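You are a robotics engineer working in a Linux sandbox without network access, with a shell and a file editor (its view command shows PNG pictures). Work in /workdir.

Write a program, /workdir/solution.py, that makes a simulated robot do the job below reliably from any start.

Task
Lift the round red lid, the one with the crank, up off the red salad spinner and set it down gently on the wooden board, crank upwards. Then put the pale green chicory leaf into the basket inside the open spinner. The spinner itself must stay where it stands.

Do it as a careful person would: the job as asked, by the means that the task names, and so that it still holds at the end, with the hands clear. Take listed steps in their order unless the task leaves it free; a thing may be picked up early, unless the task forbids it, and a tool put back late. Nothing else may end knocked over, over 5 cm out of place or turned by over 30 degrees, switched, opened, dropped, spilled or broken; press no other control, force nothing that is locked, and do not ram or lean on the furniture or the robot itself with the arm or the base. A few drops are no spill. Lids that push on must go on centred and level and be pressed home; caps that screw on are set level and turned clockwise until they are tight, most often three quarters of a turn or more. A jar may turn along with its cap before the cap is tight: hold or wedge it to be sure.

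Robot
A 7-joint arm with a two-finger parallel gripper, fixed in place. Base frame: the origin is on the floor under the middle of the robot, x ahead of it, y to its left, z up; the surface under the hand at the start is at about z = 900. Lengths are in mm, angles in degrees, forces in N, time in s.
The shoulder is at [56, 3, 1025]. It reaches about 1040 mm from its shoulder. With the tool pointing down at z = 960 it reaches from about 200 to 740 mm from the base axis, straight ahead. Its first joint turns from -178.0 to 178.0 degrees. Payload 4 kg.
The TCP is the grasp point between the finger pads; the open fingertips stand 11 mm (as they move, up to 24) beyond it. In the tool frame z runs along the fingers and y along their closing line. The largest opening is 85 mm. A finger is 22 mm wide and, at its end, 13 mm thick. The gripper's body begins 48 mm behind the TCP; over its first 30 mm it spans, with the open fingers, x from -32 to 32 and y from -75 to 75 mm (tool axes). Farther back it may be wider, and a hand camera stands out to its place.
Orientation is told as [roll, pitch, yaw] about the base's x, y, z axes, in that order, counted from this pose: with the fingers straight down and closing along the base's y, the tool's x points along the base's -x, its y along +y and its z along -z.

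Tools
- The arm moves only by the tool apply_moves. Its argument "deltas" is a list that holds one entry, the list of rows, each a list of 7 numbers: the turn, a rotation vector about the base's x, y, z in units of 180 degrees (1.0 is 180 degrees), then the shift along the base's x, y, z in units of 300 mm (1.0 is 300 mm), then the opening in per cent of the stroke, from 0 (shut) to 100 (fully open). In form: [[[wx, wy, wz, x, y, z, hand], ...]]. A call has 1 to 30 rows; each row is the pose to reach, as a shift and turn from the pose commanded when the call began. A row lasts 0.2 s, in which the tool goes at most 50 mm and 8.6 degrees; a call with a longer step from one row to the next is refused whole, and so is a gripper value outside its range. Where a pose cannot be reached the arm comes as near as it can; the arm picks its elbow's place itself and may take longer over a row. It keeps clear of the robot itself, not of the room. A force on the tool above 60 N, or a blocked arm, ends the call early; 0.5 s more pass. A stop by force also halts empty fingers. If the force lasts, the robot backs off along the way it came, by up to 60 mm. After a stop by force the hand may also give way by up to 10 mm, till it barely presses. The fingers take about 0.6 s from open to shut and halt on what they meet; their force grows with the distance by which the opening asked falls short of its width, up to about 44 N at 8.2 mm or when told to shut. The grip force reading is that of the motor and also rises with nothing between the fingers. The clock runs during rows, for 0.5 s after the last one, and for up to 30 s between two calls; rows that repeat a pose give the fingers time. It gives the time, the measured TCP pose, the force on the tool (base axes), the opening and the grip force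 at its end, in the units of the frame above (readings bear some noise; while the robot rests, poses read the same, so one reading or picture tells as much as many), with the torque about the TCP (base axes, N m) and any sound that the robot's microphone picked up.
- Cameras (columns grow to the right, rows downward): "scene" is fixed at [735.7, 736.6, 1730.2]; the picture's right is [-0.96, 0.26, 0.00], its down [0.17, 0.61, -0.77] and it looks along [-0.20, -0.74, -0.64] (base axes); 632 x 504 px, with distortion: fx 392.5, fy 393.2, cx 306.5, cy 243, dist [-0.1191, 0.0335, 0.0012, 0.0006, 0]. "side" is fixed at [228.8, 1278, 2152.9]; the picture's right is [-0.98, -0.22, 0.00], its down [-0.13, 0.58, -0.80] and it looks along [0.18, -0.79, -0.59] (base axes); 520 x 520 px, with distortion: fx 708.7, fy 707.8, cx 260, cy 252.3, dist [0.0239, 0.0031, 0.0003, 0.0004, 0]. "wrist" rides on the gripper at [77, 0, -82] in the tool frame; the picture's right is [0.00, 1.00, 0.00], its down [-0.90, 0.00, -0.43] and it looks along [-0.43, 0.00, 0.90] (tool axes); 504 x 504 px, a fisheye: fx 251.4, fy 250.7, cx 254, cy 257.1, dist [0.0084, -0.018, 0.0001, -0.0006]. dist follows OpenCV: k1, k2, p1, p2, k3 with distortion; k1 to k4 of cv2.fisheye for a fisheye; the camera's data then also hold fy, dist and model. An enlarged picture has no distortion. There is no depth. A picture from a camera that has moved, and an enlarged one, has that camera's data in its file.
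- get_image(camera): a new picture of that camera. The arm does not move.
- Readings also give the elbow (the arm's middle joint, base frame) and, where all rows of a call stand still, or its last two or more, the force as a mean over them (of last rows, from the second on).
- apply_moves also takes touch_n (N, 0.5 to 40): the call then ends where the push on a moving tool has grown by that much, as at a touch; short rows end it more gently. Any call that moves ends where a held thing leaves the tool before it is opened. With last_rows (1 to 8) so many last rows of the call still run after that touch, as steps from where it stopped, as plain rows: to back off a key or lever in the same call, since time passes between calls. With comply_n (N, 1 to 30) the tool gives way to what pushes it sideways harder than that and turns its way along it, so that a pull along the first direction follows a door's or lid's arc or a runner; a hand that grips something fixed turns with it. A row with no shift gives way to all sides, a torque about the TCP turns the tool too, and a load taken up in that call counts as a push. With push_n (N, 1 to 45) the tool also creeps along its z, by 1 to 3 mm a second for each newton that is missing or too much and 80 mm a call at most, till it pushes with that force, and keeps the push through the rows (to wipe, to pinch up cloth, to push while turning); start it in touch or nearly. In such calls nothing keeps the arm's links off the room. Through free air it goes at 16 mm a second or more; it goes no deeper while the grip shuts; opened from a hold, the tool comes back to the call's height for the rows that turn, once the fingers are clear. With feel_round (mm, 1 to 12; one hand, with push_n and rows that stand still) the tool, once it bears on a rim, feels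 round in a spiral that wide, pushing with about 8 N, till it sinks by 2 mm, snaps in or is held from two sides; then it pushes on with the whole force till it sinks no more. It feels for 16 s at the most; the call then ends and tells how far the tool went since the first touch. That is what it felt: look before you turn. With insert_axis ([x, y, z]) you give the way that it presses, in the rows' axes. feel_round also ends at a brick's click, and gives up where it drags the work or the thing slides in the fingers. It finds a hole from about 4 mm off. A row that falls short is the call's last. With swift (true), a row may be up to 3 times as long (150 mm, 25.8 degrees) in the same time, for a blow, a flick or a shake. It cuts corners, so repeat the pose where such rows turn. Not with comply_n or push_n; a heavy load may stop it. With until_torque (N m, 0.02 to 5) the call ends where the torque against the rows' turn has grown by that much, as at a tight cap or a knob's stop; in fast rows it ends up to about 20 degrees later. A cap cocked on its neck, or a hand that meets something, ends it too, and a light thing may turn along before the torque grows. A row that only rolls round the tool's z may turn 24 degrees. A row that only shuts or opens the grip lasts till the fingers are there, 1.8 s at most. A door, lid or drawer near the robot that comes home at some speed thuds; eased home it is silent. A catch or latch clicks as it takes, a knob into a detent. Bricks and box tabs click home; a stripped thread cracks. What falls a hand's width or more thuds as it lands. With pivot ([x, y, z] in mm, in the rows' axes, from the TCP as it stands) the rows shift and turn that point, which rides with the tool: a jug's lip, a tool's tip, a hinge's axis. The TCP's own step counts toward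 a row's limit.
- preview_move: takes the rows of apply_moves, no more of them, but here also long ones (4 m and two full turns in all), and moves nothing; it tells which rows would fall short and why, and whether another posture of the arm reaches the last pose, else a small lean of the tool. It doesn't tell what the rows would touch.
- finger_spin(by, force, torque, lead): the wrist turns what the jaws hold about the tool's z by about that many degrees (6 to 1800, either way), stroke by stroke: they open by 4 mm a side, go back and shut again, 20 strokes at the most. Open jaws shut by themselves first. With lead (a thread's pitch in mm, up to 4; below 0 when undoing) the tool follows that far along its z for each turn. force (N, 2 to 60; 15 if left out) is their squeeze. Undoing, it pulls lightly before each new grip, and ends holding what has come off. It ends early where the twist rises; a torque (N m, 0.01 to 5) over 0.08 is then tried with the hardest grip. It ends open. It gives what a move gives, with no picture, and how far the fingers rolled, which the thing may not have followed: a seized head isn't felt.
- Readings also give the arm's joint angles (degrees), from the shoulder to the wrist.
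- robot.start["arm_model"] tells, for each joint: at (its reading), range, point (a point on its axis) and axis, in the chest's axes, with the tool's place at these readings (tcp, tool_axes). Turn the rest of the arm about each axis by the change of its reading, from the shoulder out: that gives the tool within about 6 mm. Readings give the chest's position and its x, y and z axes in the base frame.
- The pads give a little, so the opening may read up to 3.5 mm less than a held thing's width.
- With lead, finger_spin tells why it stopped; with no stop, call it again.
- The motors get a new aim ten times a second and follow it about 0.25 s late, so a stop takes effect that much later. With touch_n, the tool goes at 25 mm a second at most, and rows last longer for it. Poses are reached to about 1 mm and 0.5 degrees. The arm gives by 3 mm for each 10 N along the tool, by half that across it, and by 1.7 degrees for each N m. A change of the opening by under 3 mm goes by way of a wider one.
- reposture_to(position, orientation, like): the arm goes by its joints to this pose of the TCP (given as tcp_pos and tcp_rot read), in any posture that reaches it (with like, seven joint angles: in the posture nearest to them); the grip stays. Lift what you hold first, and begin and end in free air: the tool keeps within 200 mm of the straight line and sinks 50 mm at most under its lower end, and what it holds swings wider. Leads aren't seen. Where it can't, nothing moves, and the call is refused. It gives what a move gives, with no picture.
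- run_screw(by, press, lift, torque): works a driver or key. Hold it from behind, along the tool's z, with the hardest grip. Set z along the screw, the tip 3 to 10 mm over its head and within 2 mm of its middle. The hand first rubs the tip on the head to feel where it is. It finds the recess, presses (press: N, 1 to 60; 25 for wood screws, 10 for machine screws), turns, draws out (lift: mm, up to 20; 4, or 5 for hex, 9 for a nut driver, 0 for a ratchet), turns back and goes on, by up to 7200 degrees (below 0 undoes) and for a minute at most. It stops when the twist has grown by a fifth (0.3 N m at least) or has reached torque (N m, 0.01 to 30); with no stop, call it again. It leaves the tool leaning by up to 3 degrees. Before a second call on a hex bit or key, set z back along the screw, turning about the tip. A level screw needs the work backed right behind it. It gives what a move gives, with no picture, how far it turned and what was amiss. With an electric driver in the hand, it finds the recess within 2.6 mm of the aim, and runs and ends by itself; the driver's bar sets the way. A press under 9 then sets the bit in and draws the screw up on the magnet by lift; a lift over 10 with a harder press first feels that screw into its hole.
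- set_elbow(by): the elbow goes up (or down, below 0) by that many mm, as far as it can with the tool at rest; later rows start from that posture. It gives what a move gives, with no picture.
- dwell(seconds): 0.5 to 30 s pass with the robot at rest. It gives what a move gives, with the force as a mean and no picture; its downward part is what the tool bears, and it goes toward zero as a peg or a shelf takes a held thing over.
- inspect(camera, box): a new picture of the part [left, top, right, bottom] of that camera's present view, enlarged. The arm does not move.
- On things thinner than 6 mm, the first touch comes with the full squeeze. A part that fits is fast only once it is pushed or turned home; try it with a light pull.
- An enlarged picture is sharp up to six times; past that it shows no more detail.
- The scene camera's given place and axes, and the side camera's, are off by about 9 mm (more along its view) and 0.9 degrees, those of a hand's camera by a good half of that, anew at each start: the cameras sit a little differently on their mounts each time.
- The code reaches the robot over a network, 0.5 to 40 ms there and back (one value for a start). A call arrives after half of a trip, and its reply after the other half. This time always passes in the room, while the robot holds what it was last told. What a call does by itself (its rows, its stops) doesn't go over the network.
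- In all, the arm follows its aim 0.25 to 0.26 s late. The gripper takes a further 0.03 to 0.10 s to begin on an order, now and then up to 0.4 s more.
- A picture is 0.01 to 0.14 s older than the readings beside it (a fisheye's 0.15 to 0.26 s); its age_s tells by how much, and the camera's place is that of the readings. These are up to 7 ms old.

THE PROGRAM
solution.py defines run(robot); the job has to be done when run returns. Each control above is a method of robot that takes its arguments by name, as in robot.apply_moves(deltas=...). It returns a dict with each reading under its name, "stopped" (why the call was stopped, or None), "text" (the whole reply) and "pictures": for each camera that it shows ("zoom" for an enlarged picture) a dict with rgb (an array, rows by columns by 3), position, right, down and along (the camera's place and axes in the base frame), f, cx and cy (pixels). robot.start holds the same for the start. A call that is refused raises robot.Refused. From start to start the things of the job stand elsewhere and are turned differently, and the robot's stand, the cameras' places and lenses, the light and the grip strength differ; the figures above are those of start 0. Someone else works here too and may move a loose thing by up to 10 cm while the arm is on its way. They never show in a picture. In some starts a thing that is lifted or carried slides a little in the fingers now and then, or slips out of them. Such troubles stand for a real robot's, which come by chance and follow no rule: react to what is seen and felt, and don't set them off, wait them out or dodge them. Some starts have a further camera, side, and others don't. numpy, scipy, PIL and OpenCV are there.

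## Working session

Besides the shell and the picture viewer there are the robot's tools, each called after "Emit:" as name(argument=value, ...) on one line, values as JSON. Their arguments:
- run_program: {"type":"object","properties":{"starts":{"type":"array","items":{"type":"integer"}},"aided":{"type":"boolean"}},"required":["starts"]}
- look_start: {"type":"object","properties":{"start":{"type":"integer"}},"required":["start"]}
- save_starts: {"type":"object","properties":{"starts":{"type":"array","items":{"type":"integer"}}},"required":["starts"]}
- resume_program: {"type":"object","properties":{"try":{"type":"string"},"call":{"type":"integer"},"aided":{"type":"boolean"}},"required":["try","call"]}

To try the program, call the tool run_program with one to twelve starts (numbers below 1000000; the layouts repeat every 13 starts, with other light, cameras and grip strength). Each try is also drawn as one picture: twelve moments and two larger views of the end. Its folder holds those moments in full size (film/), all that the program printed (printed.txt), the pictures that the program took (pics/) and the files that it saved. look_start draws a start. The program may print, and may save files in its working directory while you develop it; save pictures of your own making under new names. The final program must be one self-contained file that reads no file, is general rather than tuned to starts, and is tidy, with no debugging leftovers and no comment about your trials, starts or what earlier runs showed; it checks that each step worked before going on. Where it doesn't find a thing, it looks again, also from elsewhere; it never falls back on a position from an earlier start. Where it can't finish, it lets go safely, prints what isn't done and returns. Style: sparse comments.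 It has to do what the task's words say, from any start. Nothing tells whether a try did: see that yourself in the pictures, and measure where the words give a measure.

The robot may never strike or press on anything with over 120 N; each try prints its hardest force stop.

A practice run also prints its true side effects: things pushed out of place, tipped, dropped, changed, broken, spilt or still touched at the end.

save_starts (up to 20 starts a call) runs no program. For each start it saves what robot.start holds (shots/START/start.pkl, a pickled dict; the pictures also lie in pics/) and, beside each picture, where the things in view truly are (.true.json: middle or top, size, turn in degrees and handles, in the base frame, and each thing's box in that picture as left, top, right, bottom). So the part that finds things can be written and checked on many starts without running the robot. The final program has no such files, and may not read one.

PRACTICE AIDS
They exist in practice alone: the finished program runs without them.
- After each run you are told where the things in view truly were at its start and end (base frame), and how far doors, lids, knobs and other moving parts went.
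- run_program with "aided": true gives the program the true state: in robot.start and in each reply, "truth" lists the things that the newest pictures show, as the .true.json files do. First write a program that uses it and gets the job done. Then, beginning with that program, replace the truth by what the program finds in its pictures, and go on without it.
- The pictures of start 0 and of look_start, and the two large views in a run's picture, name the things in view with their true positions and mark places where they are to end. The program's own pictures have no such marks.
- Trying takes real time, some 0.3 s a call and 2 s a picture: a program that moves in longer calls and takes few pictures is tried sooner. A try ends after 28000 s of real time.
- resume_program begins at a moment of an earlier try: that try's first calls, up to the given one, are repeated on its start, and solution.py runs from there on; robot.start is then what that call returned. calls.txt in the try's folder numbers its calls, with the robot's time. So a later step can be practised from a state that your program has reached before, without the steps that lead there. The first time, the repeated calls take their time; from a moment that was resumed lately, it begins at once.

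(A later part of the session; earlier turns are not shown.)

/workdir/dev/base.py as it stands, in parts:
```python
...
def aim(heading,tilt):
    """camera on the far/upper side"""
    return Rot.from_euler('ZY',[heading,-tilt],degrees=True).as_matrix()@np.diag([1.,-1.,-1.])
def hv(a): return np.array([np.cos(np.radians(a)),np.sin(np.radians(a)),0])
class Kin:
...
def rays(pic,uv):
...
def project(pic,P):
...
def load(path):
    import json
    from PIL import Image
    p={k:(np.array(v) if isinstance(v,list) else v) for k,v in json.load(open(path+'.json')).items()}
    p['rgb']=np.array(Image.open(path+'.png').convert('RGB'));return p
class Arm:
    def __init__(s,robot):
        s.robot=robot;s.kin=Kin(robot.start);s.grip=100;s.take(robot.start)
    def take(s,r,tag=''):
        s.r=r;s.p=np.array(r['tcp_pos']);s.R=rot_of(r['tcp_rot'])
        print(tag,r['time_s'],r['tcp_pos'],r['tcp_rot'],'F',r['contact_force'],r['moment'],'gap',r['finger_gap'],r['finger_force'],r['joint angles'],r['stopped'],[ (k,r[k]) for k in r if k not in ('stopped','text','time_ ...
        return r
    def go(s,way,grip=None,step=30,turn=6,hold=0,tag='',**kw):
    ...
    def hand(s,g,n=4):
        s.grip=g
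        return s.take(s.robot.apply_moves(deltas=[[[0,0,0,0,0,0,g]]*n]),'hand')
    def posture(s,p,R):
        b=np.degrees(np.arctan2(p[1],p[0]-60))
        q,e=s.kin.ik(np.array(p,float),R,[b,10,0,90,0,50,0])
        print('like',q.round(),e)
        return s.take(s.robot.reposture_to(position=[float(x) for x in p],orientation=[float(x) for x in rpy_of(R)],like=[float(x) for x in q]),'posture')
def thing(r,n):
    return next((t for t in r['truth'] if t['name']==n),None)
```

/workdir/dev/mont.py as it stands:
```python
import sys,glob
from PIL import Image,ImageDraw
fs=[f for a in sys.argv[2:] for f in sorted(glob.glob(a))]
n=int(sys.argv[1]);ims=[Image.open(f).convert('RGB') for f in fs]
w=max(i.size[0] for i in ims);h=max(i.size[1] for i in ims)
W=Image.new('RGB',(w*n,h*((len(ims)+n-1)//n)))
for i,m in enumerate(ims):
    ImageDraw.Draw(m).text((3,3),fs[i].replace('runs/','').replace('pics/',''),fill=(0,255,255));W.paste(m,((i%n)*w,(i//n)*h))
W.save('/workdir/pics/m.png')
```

Emit:
run_program(starts=[0], aided=true)

```text
start 0: the program ran to its end; ended at 37 s after 25 calls; force stops 0; side effects: worn spatula was pushed out of place; black scoop was pushed out of place; cream spatula was pushed out of place; spinner crank is still touched; spinner lid was dropped, not set down; picture: runs/004_start0/film.png
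truly, at the start (base frame, mm): spinner lid middle [776.0, -299.0, 1183.0], turned -141.0 degrees; board top [668.0, 166.0, 922.0], turned -135.0 degrees; chicory leaf middle [466.0, 28.0, 907.0], turned -135.0 degrees; flat slicer frame middle [378.0, -204.0, 917.0], turned -94.0 degrees; spiral slicer frame middle [534.0, -200.0, 980.0], turned -90.0 degrees; slicer crank middle [529.0, -269.0, 1004.0], turned to 0.0 degrees (shut 0.0, open 360.0); slicer carriage middle [529.0, -271.0, 951.0], slid to 0.0 (shut 0.0, open 95.0); left stacking bar middle [249.0, -354.0, 988.0], turned to -0.0 degrees (shut 0.0, open 175.0); black tamper middle [198.0, -346.0, 1055.0], turned -135.0 degrees; narrow plating ring middle [167.0, -290.0, 929.0], turned -135.0 degrees; shallow pull-out bin middle [480.0, -76.0, 748.0], slid to 0.0 (shut 0.0, open 220.0); wooden board middle [668.0, 166.0, 911.0], turned -135.0 degrees; steel pudding mould middle [116.0, -331.0, 935.0], turned -135.0 degrees; piping nozzle middle [116.0, -331.0, 929.0], turned -135.0 degrees; deep pull-out bin middle [569.0, 12.0, 736.0], slid to 0.0 (shut 0.0, open 220.0)
truly, at the end (base frame, mm): spinner lid middle [675.0, 77.0, 997.0], turned -122.0 degrees; board top [668.0, 166.0, 922.0], turned -135.0 degrees; chicory leaf middle [466.0, 28.0, 907.0], turned -135.0 degrees; spinner crank middle [616.0, 172.0, 1056.0], turned to 82.3 degrees (shut 0.0, open 360.0); wooden board middle [668.0, 166.0, 911.0], turned -135.0 degrees; black scoop middle [840.0, -17.0, 983.0], turned -29.0 degrees; long tweezers middle [1021.0, 193.0, 973.0], turned 0.0 degrees; handled box grater middle [855.0, -118.0, 1003.0], turned 154.0 degrees; short tweezers middle [992.0, 200.0, 910.0], turned -30.0 degrees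; deep pull-out bin middle [569.0, 12.0, 736.0], slid to 0.0 (shut 0.0, open 220.0); short tweezers leg middle [996.0, 205.0, 910.0], turned to -0.0 degrees (shut 0.0, open 6.0); utensil drawer middle [837.0, 233.0, 731.0], slid to 0.0 (shut 0.0, open 380.0); worn spatula middle [909.0, -76.0, 981.0], turned -23.0 degrees; round pastry cutter middle [1009.0, 196.0, 929.0], turned -131.0 degrees; long tweezers leg middle [1029.0, 206.0, 963.0], turned to -0.0 degrees (shut 0.0, open 6.0); spiral slicer frame middle [534.0, -201.0, 980.0], turned -90.0 degrees
truly, parts that move: slicer crank turns from 0 (shut) to 360 (open) degrees: 0 at the start, 0 to 0 on the way, 0 at the end; slicer carriage slides from 0 (shut) to 95 (open) mm: 0 at the start, 0 to 0.3 on the way, 0.3 at the end; left stacking bar turns from 0 (shut) to 175 (open) degrees: -0 at the start, -0 to -0 on the way, -0 at the end; shallow pull-out bin slides from 0 (shut) to 220 (open) mm: 0 at the start, 0 to 0 on the way, 0 at the end; deep pull-out bin slides from 0 (shut) to 220 (open) mm: 0 at the start, 0 to 0 on the way, 0 at the end; spinner crank turns from 0 (shut) to 360 (open) degrees: -0 at the start, -0.2 to 82.3 on the way, 82.3 at the end; mill crank turns from 0 (shut) to 360 (open) degrees: -0 at the start, -0 to -0 on the way, -0 at the end; spinner basket turns from 0 (shut) to 360 (open) degrees: 0 at the start, -0.1 to 0 on the way, -0.1 at the end
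allow a turn about the tool's z of", [260.0, -90.0])] []
hand 18.0 [770.4, -300.6, 1241.7] [-1.1, 71.8, -170.9] F [0.5, 1.2, 2.2] [0.2, -0.08, 0.01] gap 33.6 43.7 [-30.8, 34.7, 18.5, 62.5, -82.5, 57.4, 84.7] None [('mean force', [0.62, 0.86, 1.18]), ("joints allow a turn about the tool's z of", [260.0, -90.0])] []
lift 20.0 [770.5, -301.0, 1249.1] [0.6, 71.7, -169.5] F [0.9, -0.3, -8.0] [-0.07, 0.13, -0.03] gap 33.6 43.8 [-30.5, 34.3, 18.9, 61.5, -81.5, 57.4, 83.4] None [('mean force', [-0.01, 0.05, -7.43]), ("joints allow a turn about the tool's z of", [250.0, -90.0])] []
lift 23.0 [769.5, -301.5, 1273.8] [-0.2, 72.0, -170.2] F [-0.1, 0.2, -7.5] [-0.04, 0.13, 0.02] gap 33.6 43.7 [-30.8, 34.1, 19.5, 57.7, -79.7, 58.9, 78.9] None [('mean force', [-0.02, 0.01, -7.53]), ("joints allow a turn about the tool's z of", [250.0, -90.0])] []
lift 25.2 [770.3, -299.7, 1312.3] [1.0, 72.4, -169.0] F [-0.2, 0.8, -7.2] [-0.07, 0.14, 0.0] gap 33.6 43.6 [-31.0, 34.1, 20.4, 51.1, -77.2, 60.9, 72.3] None [('mean force', [-0.03, -0.06, -7.41]), ("joints allow a turn about the tool's z of", [240.0, -100.0])] []
carry 27.9 [726.7, -120.8, 1313.6] [-1.1, 72.1, -169.1] F [0.1, 0.1, 0.5] [-0.01, -0.01, -0.05] gap 0.0 34.1 [-14.4, 14.6, 15.6, 80.1, -72.1, 43.1, 76.2] stopped in row 11: the held thing left the tool; the commanded pose is now the measured one [("joints allow a turn about the tool's z of", [250.0, -100.0]), ('stopped in row 11', 'the held thing left the tool; the commanded pose is now the measured one')] []
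down 34.5 [653.9, 169.2, 1054.5] [-0.7, 72.2, -166.0] F [0.5, 0.1, 0.6] [0.01, 0.01, 0.0] gap 0.0 34.1 [48.6, 25.4, 41.8, 127.2, -165.4, 41.8, 154.3] None [('mean force', [0.18, 0.29, 0.07]), ("joints allow a turn about the tool's z of", [340.0, -160.0])] []
touch 35.7 [653.6, 169.7, 1054.1] [-0.8, 72.3, -166.1] F [-0.2, -0.3, 0.8] [-0.02, 0.02, 0.01] gap 0.0 33.4 [50.6, 26.2, 44.6, 127.4, -164.3, 42.5, 152.2] stopped in row 3: the force on the tool changed by as much as was asked; the commanded pose now lies on the row's line, as far along as the tool got [("joints allow a turn about the tool's z of", [340.0, -160.0]), ('stopped in row 3', "the force on the tool changed by as much as was asked; the commanded pose now lies on the row's line, as far along as the tool got")] []
 36.8 [653.9, 169.7, 1054.1] [0.2, 72.1, -164.9] F [0.4, 0.4, 1.0] [0.01, -0.01, 0.0] gap 0.0 33.9 [50.4, 26.1, 44.6, 127.2, -163.6, 42.2, 152.2] None [('mean force', [0.08, -0.01, 0.46])] []
```

```bash
cd /workdir; cut -c1-260 runs/004_start0/printed.txt | head -9; cat runs/004_start0/calls.txt | tr '\n' ';'; ls runs/004_start0/pics/*.png | tr '\n' ' '; python3 dev/mont.py 3 $(ls runs/004_start0/pics/*.png | sed -n 4,12p)
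```

```text
 0.0 [370.4, -51.0, 1129.4] [0.0, -0.1, 0.1] F [-0.2, -0.4, -0.4] [-0.02, 0.01, -0.01] gap 85.3 0.1 [-127.2, -35.9, -64.5, 89.9, -33.2, 104.7, -121.7] None [] ['scene', 'wrist', 'side']
up 1.2 [370.8, -50.0, 1221.3] [-0.1, -0.1, 0.0] F [-0.3, -0.4, -0.3] [-0.01, 0.0, -0.02] gap 85.3 0.1 [-127.2, -24.3, -73.4, 71.2, -25.5, 113.8, -135.6] None [("joints allow a turn about the tool's z of", [40.0, -340.0])] []
like [-7. -9. -0. 75.  2. 74. -3.] 0.2762685568774669
posture 8.6 [480.2, -59.1, 1330.0] [0.0, 40.0, 170.1] F [0.6, 0.1, 0.4] [-0.03, 0.01, 0.01] gap 85.3 0.1 [-7.6, -8.5, -0.6, 74.8, 1.8, 73.7, -2.7] None [] []
pre 12.1 [770.4, -299.8, 1262.8] [-0.7, 72.0, -170.4] F [-0.7, 0.9, 0.6] [-0.03, 0.05, 0.02] gap 53.3 0.1 [-30.4, 34.3, 19.7, 59.5, -81.1, 58.6, 81.1] None [("joints allow a turn about the tool's z of", [250.0, -90.0])] []
touch 15.8 [769.6, -301.1, 1238.5] [0.9, 72.2, -169.5] F [0.5, 1.1, 1.0] [0.04, -0.02, 0.01] gap 53.3 0.0 [-30.5, 34.1, 18.3, 64.3, -83.4, 56.1, 86.7] stopped in row 16: the force on the tool changed by as much as was asked; the commanded pose now lies on the 
back 16.5 [770.5, -301.8, 1240.4] [0.3, 71.7, -169.6] F [-0.1, -0.4, 0.1] [0.01, 0.01, 0.02] gap 53.3 0.0 [-30.7, 34.6, 18.6, 62.6, -82.3, 57.2, 85.0] None [("joints allow a turn about the tool's z of", [260.0, -90.0])] []
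hand 18.0 [770.4, -300.6, 1241.7] [-1.1, 71.8, -170.9] F [0.5, 1.2, 2.2] [0.2, -0.08, 0.01] gap 33.6 43.7 [-30.8, 34.7, 18.5, 62.5, -82.5, 57.4, 84.7] None [('mean force', [0.62, 0.86, 1.18]), ("joints allow a turn about the tool's z of", [260.0, -90.0])] []
lift 20.0 [770.5, -301.0, 1249.1] [0.6, 71.7, -169.5] F [0.9, -0.3, -8.0] [-0.07, 0.13, -0.03] gap 33.6 43.8 [-30.5, 34.3, 18.9, 61.5, -81.5, 57.4, 83.4] None [('mean force', [-0.01, 0.05, -7.43]), ("joints allow a turn about the tool's z of", [250.0, -90.0])]
1 1.2 s apply_moves;2 8.6 s reposture_to;3 12.1 s apply_moves;4 15.8 s apply_moves;5 16.5 s apply_moves;6 16.5 s get_image;7 18.0 s apply_moves;8 18.0 s get_image;9 18.0 s inspect;10 20.0 s apply_moves;11 23.0 s apply_moves;12 23.1 s inspect;13 25.2 s apply_moves;14 25.2 s get_image;15 25.2 s inspect;16 27.9 s apply_moves;17 27.9 s get_image;18 27.9 s get_image;19 27.9 s inspect;20 34.5 s apply_moves;21 34.5 s get_image;22 35.7 s apply_moves;23 36.8 s dwell;24 36.8 s get_image;25 36.9 s inspect;runs/004_start0/pics/000_scene.png runs/004_start0/pics/000_side.png runs/004_start0/pics/000_wrist.png runs/004_start0/pics/008_wrist.png runs/004_start0/pics/010_wrist.png runs/004_start0/pics/011_zoom.png runs/004_start0/pics/015_zoom.png runs/004_start0/pics/017_wrist.png runs/004_start0/pics/018_zoom.png runs/004_start0/pics/020_wrist.png runs/004_start0/pics/021_scene.png runs/004_start0/pics/022_zoom.png runs/004_start0/pics/025_scene.png runs/004_start0/pics/028_wrist.png runs/004_start0/pics/029_zoom.png 
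```

View /workdir/pics/m.png

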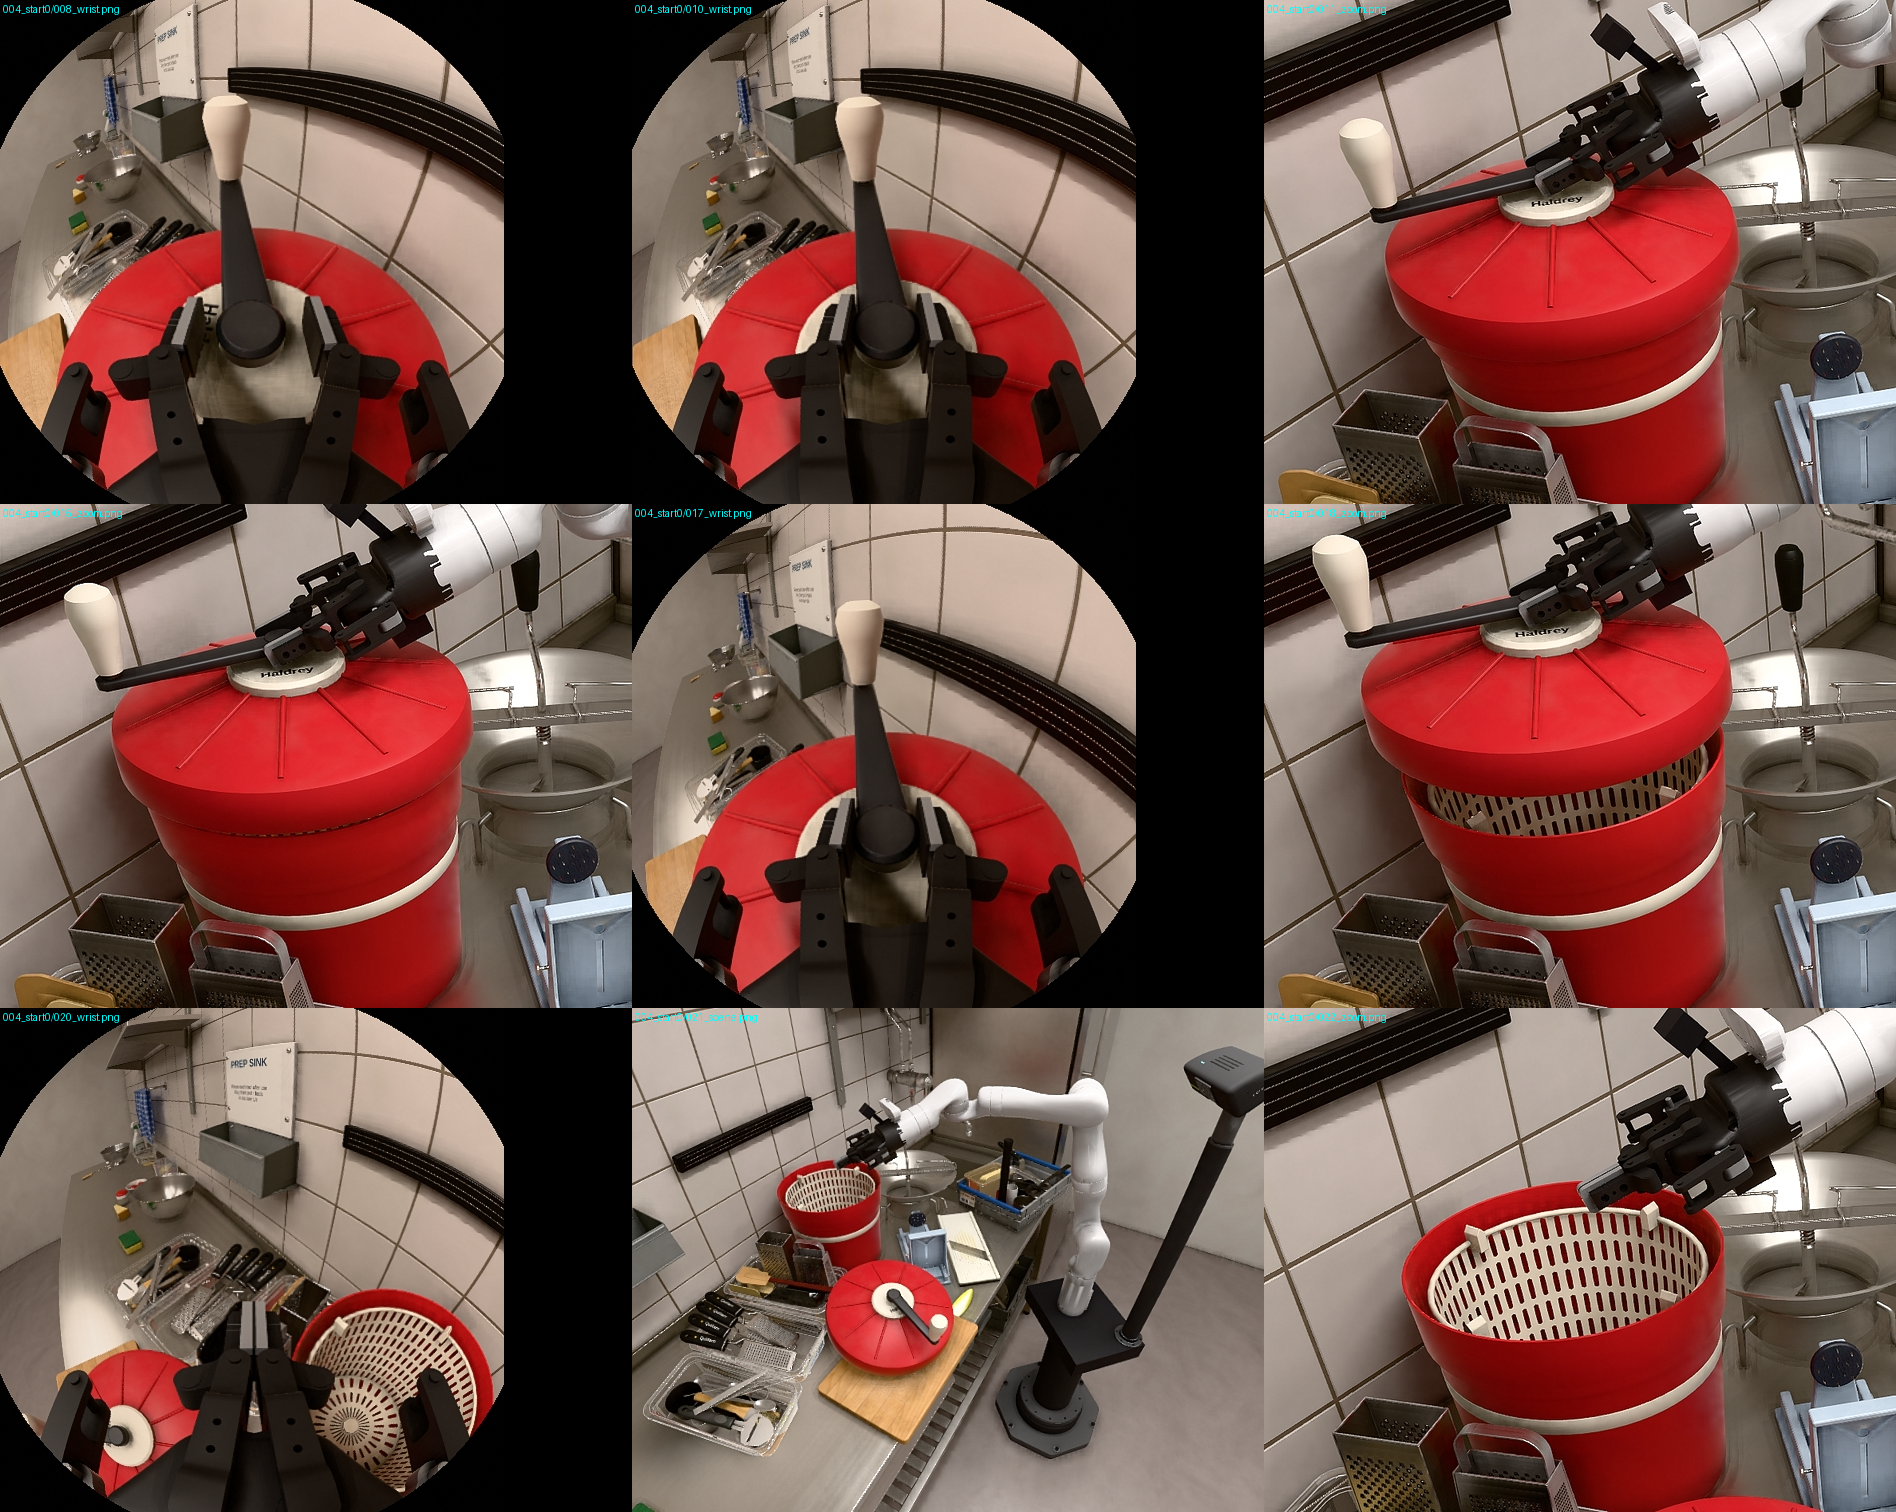

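```bash
cd /workdir/dev; python3 - <<'E'
s=open('base.py').read()
i=s.index("        print(tag,r['time_s']");j=s.index("\n",i)
s=s[:i]+"        print(tag,r['time_s'],r['tcp_pos'],r['tcp_rot'],'F',r.get('mean force',r['contact_force']),r['moment'],'gap',r['finger_gap'],r['finger_force'],[round(x) for x in r['joint angles']],(r['stopped'] or '')[:50],r.get('sound',''))"+s[j:]
s=s.replace("s.kin=Kin(robot.start);","s.kin=Kin(robot.start) if 'arm_model' in robot.start else None;")
open('base.py','w').write(s)
E
cat > e3.py <<'E'
def run(robot):
    a=Arm(robot);a.grip=0
    p=a.p.copy();R=a.R
    for k in range(1,9):
        r=a.go([(p+np.array([-116,470,0])*k/8,R)],step=20,hold=2,tag='carry')
        robot.inspect(camera='wrist',box=[190,270,320,400])
        if r['stopped']: print(r['text']);break
E
cat base.py e3.py > ../solution.py
```

```text
(no output)
```

Emit:
resume_program(try="004_start0", call=13, aided=true)

```text
start 0: the program ran to its end; ended at 29 s after 4 calls; force stops 0; side effects: none; picture: runs/005_start0/film.png
truly, at the start (base frame, mm): spinner lid middle [776.0, -299.0, 1183.0], turned -141.0 degrees; board top [668.0, 166.0, 922.0], turned -135.0 degrees; chicory leaf middle [466.0, 28.0, 907.0], turned -135.0 degrees; flat slicer frame middle [378.0, -204.0, 917.0], turned -94.0 degrees; spiral slicer frame middle [534.0, -200.0, 980.0], turned -90.0 degrees; slicer crank middle [529.0, -269.0, 1004.0], turned to 0.0 degrees (shut 0.0, open 360.0); slicer carriage middle [529.0, -271.0, 951.0], slid to 0.0 (shut 0.0, open 95.0); left stacking bar middle [249.0, -354.0, 988.0], turned to -0.0 degrees (shut 0.0, open 175.0); black tamper middle [198.0, -346.0, 1055.0], turned -135.0 degrees; narrow plating ring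 middle [167.0, -290.0, 929.0], turned -135.0 degrees; shallow pull-out bin middle [480.0, -76.0, 748.0], slid to 0.0 (shut 0.0, open 220.0); wooden board middle [668.0, 166.0, 911.0], turned -135.0 degrees; steel pudding mould middle [116.0, -331.0, 935.0], turned -135.0 degrees; piping nozzle middle [116.0, -331.0, 929.0], turned -135.0 degrees; deep pull-out bin middle [569.0, 12.0, 736.0], slid to 0.0 (shut 0.0, open 220.0)
truly, at the end (base frame, mm): spinner lid middle [733.0, -182.0, 1192.0], turned -133.0 degrees; board top [668.0, 166.0, 922.0], turned -135.0 degrees; chicory leaf middle [466.0, 28.0, 907.0], turned -135.0 degrees; spinner crank middle [817.0, -130.0, 1270.0], turned to -2.4 degrees (shut 0.0, open 360.0); spinner basket middle [777.0, -298.0, 1005.0], turned to -0.0 degrees (shut 0.0, open 360.0); salad spinner middle [777.0, -298.0, 1031.0], turned -135.0 degrees; handled box grater middle [855.0, -117.0, 1003.0], turned 153.0 degrees; worn spatula middle [901.0, -105.0, 995.0], turned -28.0 degrees; tall box grater middle [947.0, -167.0, 999.0], turned 153.0 degrees; slicer crank middle [529.0, -269.0, 1004.0], turned to 0.0 degrees (shut 0.0, open 360.0); black scoop middle [869.0, -56.0, 980.0], turned -24.0 degrees; cream spatula middle [934.0, -115.0, 961.0], turned -26.0 degrees; slicer carriage middle [529.0, -271.0, 951.0], slid to 0.0 (shut 0.0, open 95.0); scoop tub middle [941.0, -125.0, 937.0], turned -29.0 degrees; spiral slicer frame middle [534.0, -200.0, 980.0], turned -90.0 degrees
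truly, parts that move: slicer crank turns from 0 (shut) to 360 (open) degrees: 0 at the start, 0 to 0 on the way, 0 at the end; slicer carriage slides from 0 (shut) to 95 (open) mm: 0 at the start, 0 to 0 on the way, 0 at the end; left stacking bar turns from 0 (shut) to 175 (open) degrees: -0 at the start, -0 to -0 on the way, -0 at the end; shallow pull-out bin slides from 0 (shut) to 220 (open) mm: 0 at the start, 0 to 0 on the way, 0 at the end; deep pull-out bin slides from 0 (shut) to 220 (open) mm: 0 at the start, 0 to 0 on the way, 0 at the end; spinner crank turns from 0 (shut) to 360 (open) degrees: -0 at the start, -2.4 to 0.1 on the way, -2.4 at the end; mill crank turns from 0 (shut) to 360 (open) degrees: -0 at the start, -0 to -0 on the way, -0 at the end; spinner basket turns from 0 (shut) to 360 (open) degrees: -0 at the start, -0 to -0 on the way, -0 at the end
 25.2 [770.3, -299.8, 1312.3] [1.0, 72.4, -169.0] F [-0.13, -0.09, -7.43] [-0.03, 0.15, 0.05] gap 33.1 44.1 [-31, 34, 20, 51, -77, 61, 72]  
carry 26.9 [755.3, -240.8, 1310.9] [-0.6, 72.3, -170.6] F [0.02, 0.34, -7.58] [-0.08, 0.12, 0.03] gap 33.1 43.6 [-25, 26, 19, 64, -76, 55, 76]  
carry 29.0 [742.0, -182.5, 1314.1] [1.8, 72.4, -168.3] F [0.0, 0.33, 0.04] [0.02, 0.01, 0.02] gap 0.0 33.8 [-19, 20, 18, 73, -74, 48, 77] stopped in row 6: the held thing left the tool; th 
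time_s: 29.0
tcp_pos: [742.0, -182.5, 1314.1]
tcp_rot: [1.8, 72.4, -168.3]
contact_force: [0.8, 0.3, 1.3]
mean force: [0.0, 0.33, 0.04]
moment: [0.02, 0.01, 0.02]
finger_gap: 0.0
finger_force: 33.8
joint angles: [-19.2, 19.7, 17.8, 73.4, -73.9, 47.6, 77.0]
elbow: [195.0, -52.4, 1417.7]
joints allow a turn about the tool's z of: [250.0, -100.0]
chest position: [-0.1, 0.2, 1025.0]
chest axes: [[1.0, 0.0, 0.0], [0.0, 1.0, 0.0], [0.0, 0.0, 1.0]]
stopped in row 6: the held thing left the tool; the commanded pose is now the measured one
```

```bash
cd /workdir; ls runs/005_start0/pics/*.png | tr '\n' ' '; python3 dev/mont.py 3 'runs/005_start0/pics/*zoom.png' runs/005_start0/film/11*
```

```text
runs/005_start0/pics/019_zoom.png runs/005_start0/pics/022_zoom.png 
```

View /workdir/pics/m.png

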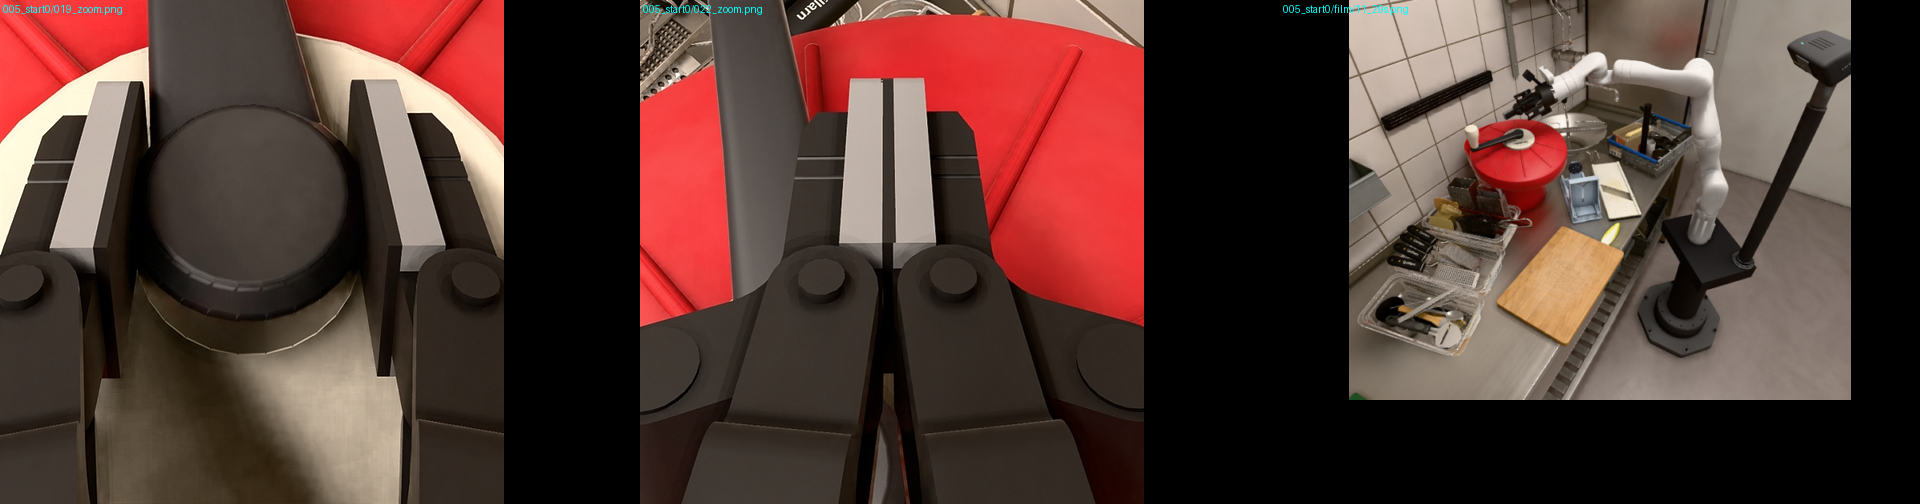

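```bash
cd /workdir/dev; cat > m.py <<'E'
from base import *
from PIL import Image
d='../runs/004_start0/pics/'
Z=load('../runs/005_start0/pics/019_zoom')
u,v=np.meshgrid(np.arange(504),np.arange(504))
ims=[]
for n in ('010_wrist','017_wrist'):
    P=load(d+n)
    for k in ('position','right','down','along'):P[k]=Z[k]
    uv=project(P,Z['position']+100*rays(Z,np.c_[u.ravel(),v.ravel()])).astype(np.float32).reshape(504,504,2)
    ims.append(cv2.remap(P['rgb'],uv[...,0],uv[...,1],cv2.INTER_CUBIC))
ims.append(Z['rgb'])
im=(255*(np.hstack(ims)/255.)**.6).astype(np.uint8)
for y in (35,105,290):im[y,::4]=(0,255,0)
Image.fromarray(im).save('../pics/m.png')
E
python3 m.py
```

```text
(no output)
```

View /workdir/pics/m.png

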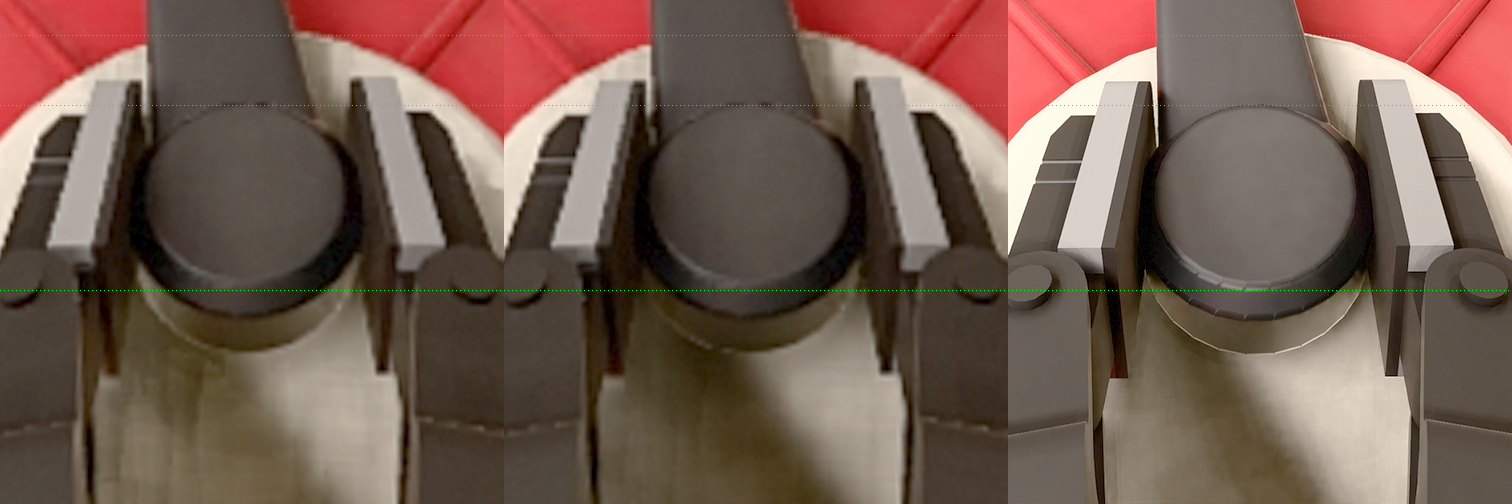

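```bash
cd /workdir/dev; cat > e2.py <<'E'
def run(robot):
    a=Arm(robot)
    lid=np.array(thing(robot.start,'spinner lid')['centre'])
    board=np.array(thing(robot.start,'board')['top'])
    a.go([(a.p+[0,0,90],a.R)],tag='up')
    a.posture([480,-60,1330],aim(-10,40))
    hub=np.array([lid[0],lid[1],1243])
    h=10;T=80;b=8
    R=aim(h,T)
    a.go([(hub-90*hv(h)+[0,0,50],R),(hub-b*hv(h)+[0,0,12],R)],grip=62,tag='pre')
    a.go([(hub-b*hv(h)+[0,0,-15],R)],step=1.5,touch_n=3,tag='touch')
    a.go([(a.p+[0,0,0.5],R)],tag='back')
    a.hand(0)
    robot.inspect(camera='wrist',box=[190,270,320,400])
    p=a.p.copy()
    a.go([(p+[0,0,50],R)],step=6,hold=2,tag='lift')
    robot.inspect(camera='wrist',box=[190,270,320,400])
    R=aim(15,T)
    over=board+[-8,8,0]-b*hv(15);over[2]=a.p[2]
    r=a.go([(over,R)],step=20,hold=2,tag='carry')
    robot.inspect(camera='wrist',box=[190,270,320,400])
    if r['stopped']:return
    over[2]=1045
    r=a.go([(over,R)],step=15,hold=3,tag='down')
    robot.inspect(camera='wrist',box=[190,270,320,400])
    robot.get_image(camera='scene')
    if r['stopped']:return
    over[2]=1005
    a.go([(over,R)],step=2,touch_n=3,tag='touch')
    a.take(robot.dwell(seconds=0.6))
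    robot.get_image(camera='wrist')
E
cat base.py e2.py > ../solution.py
```

```text
(no output)
```

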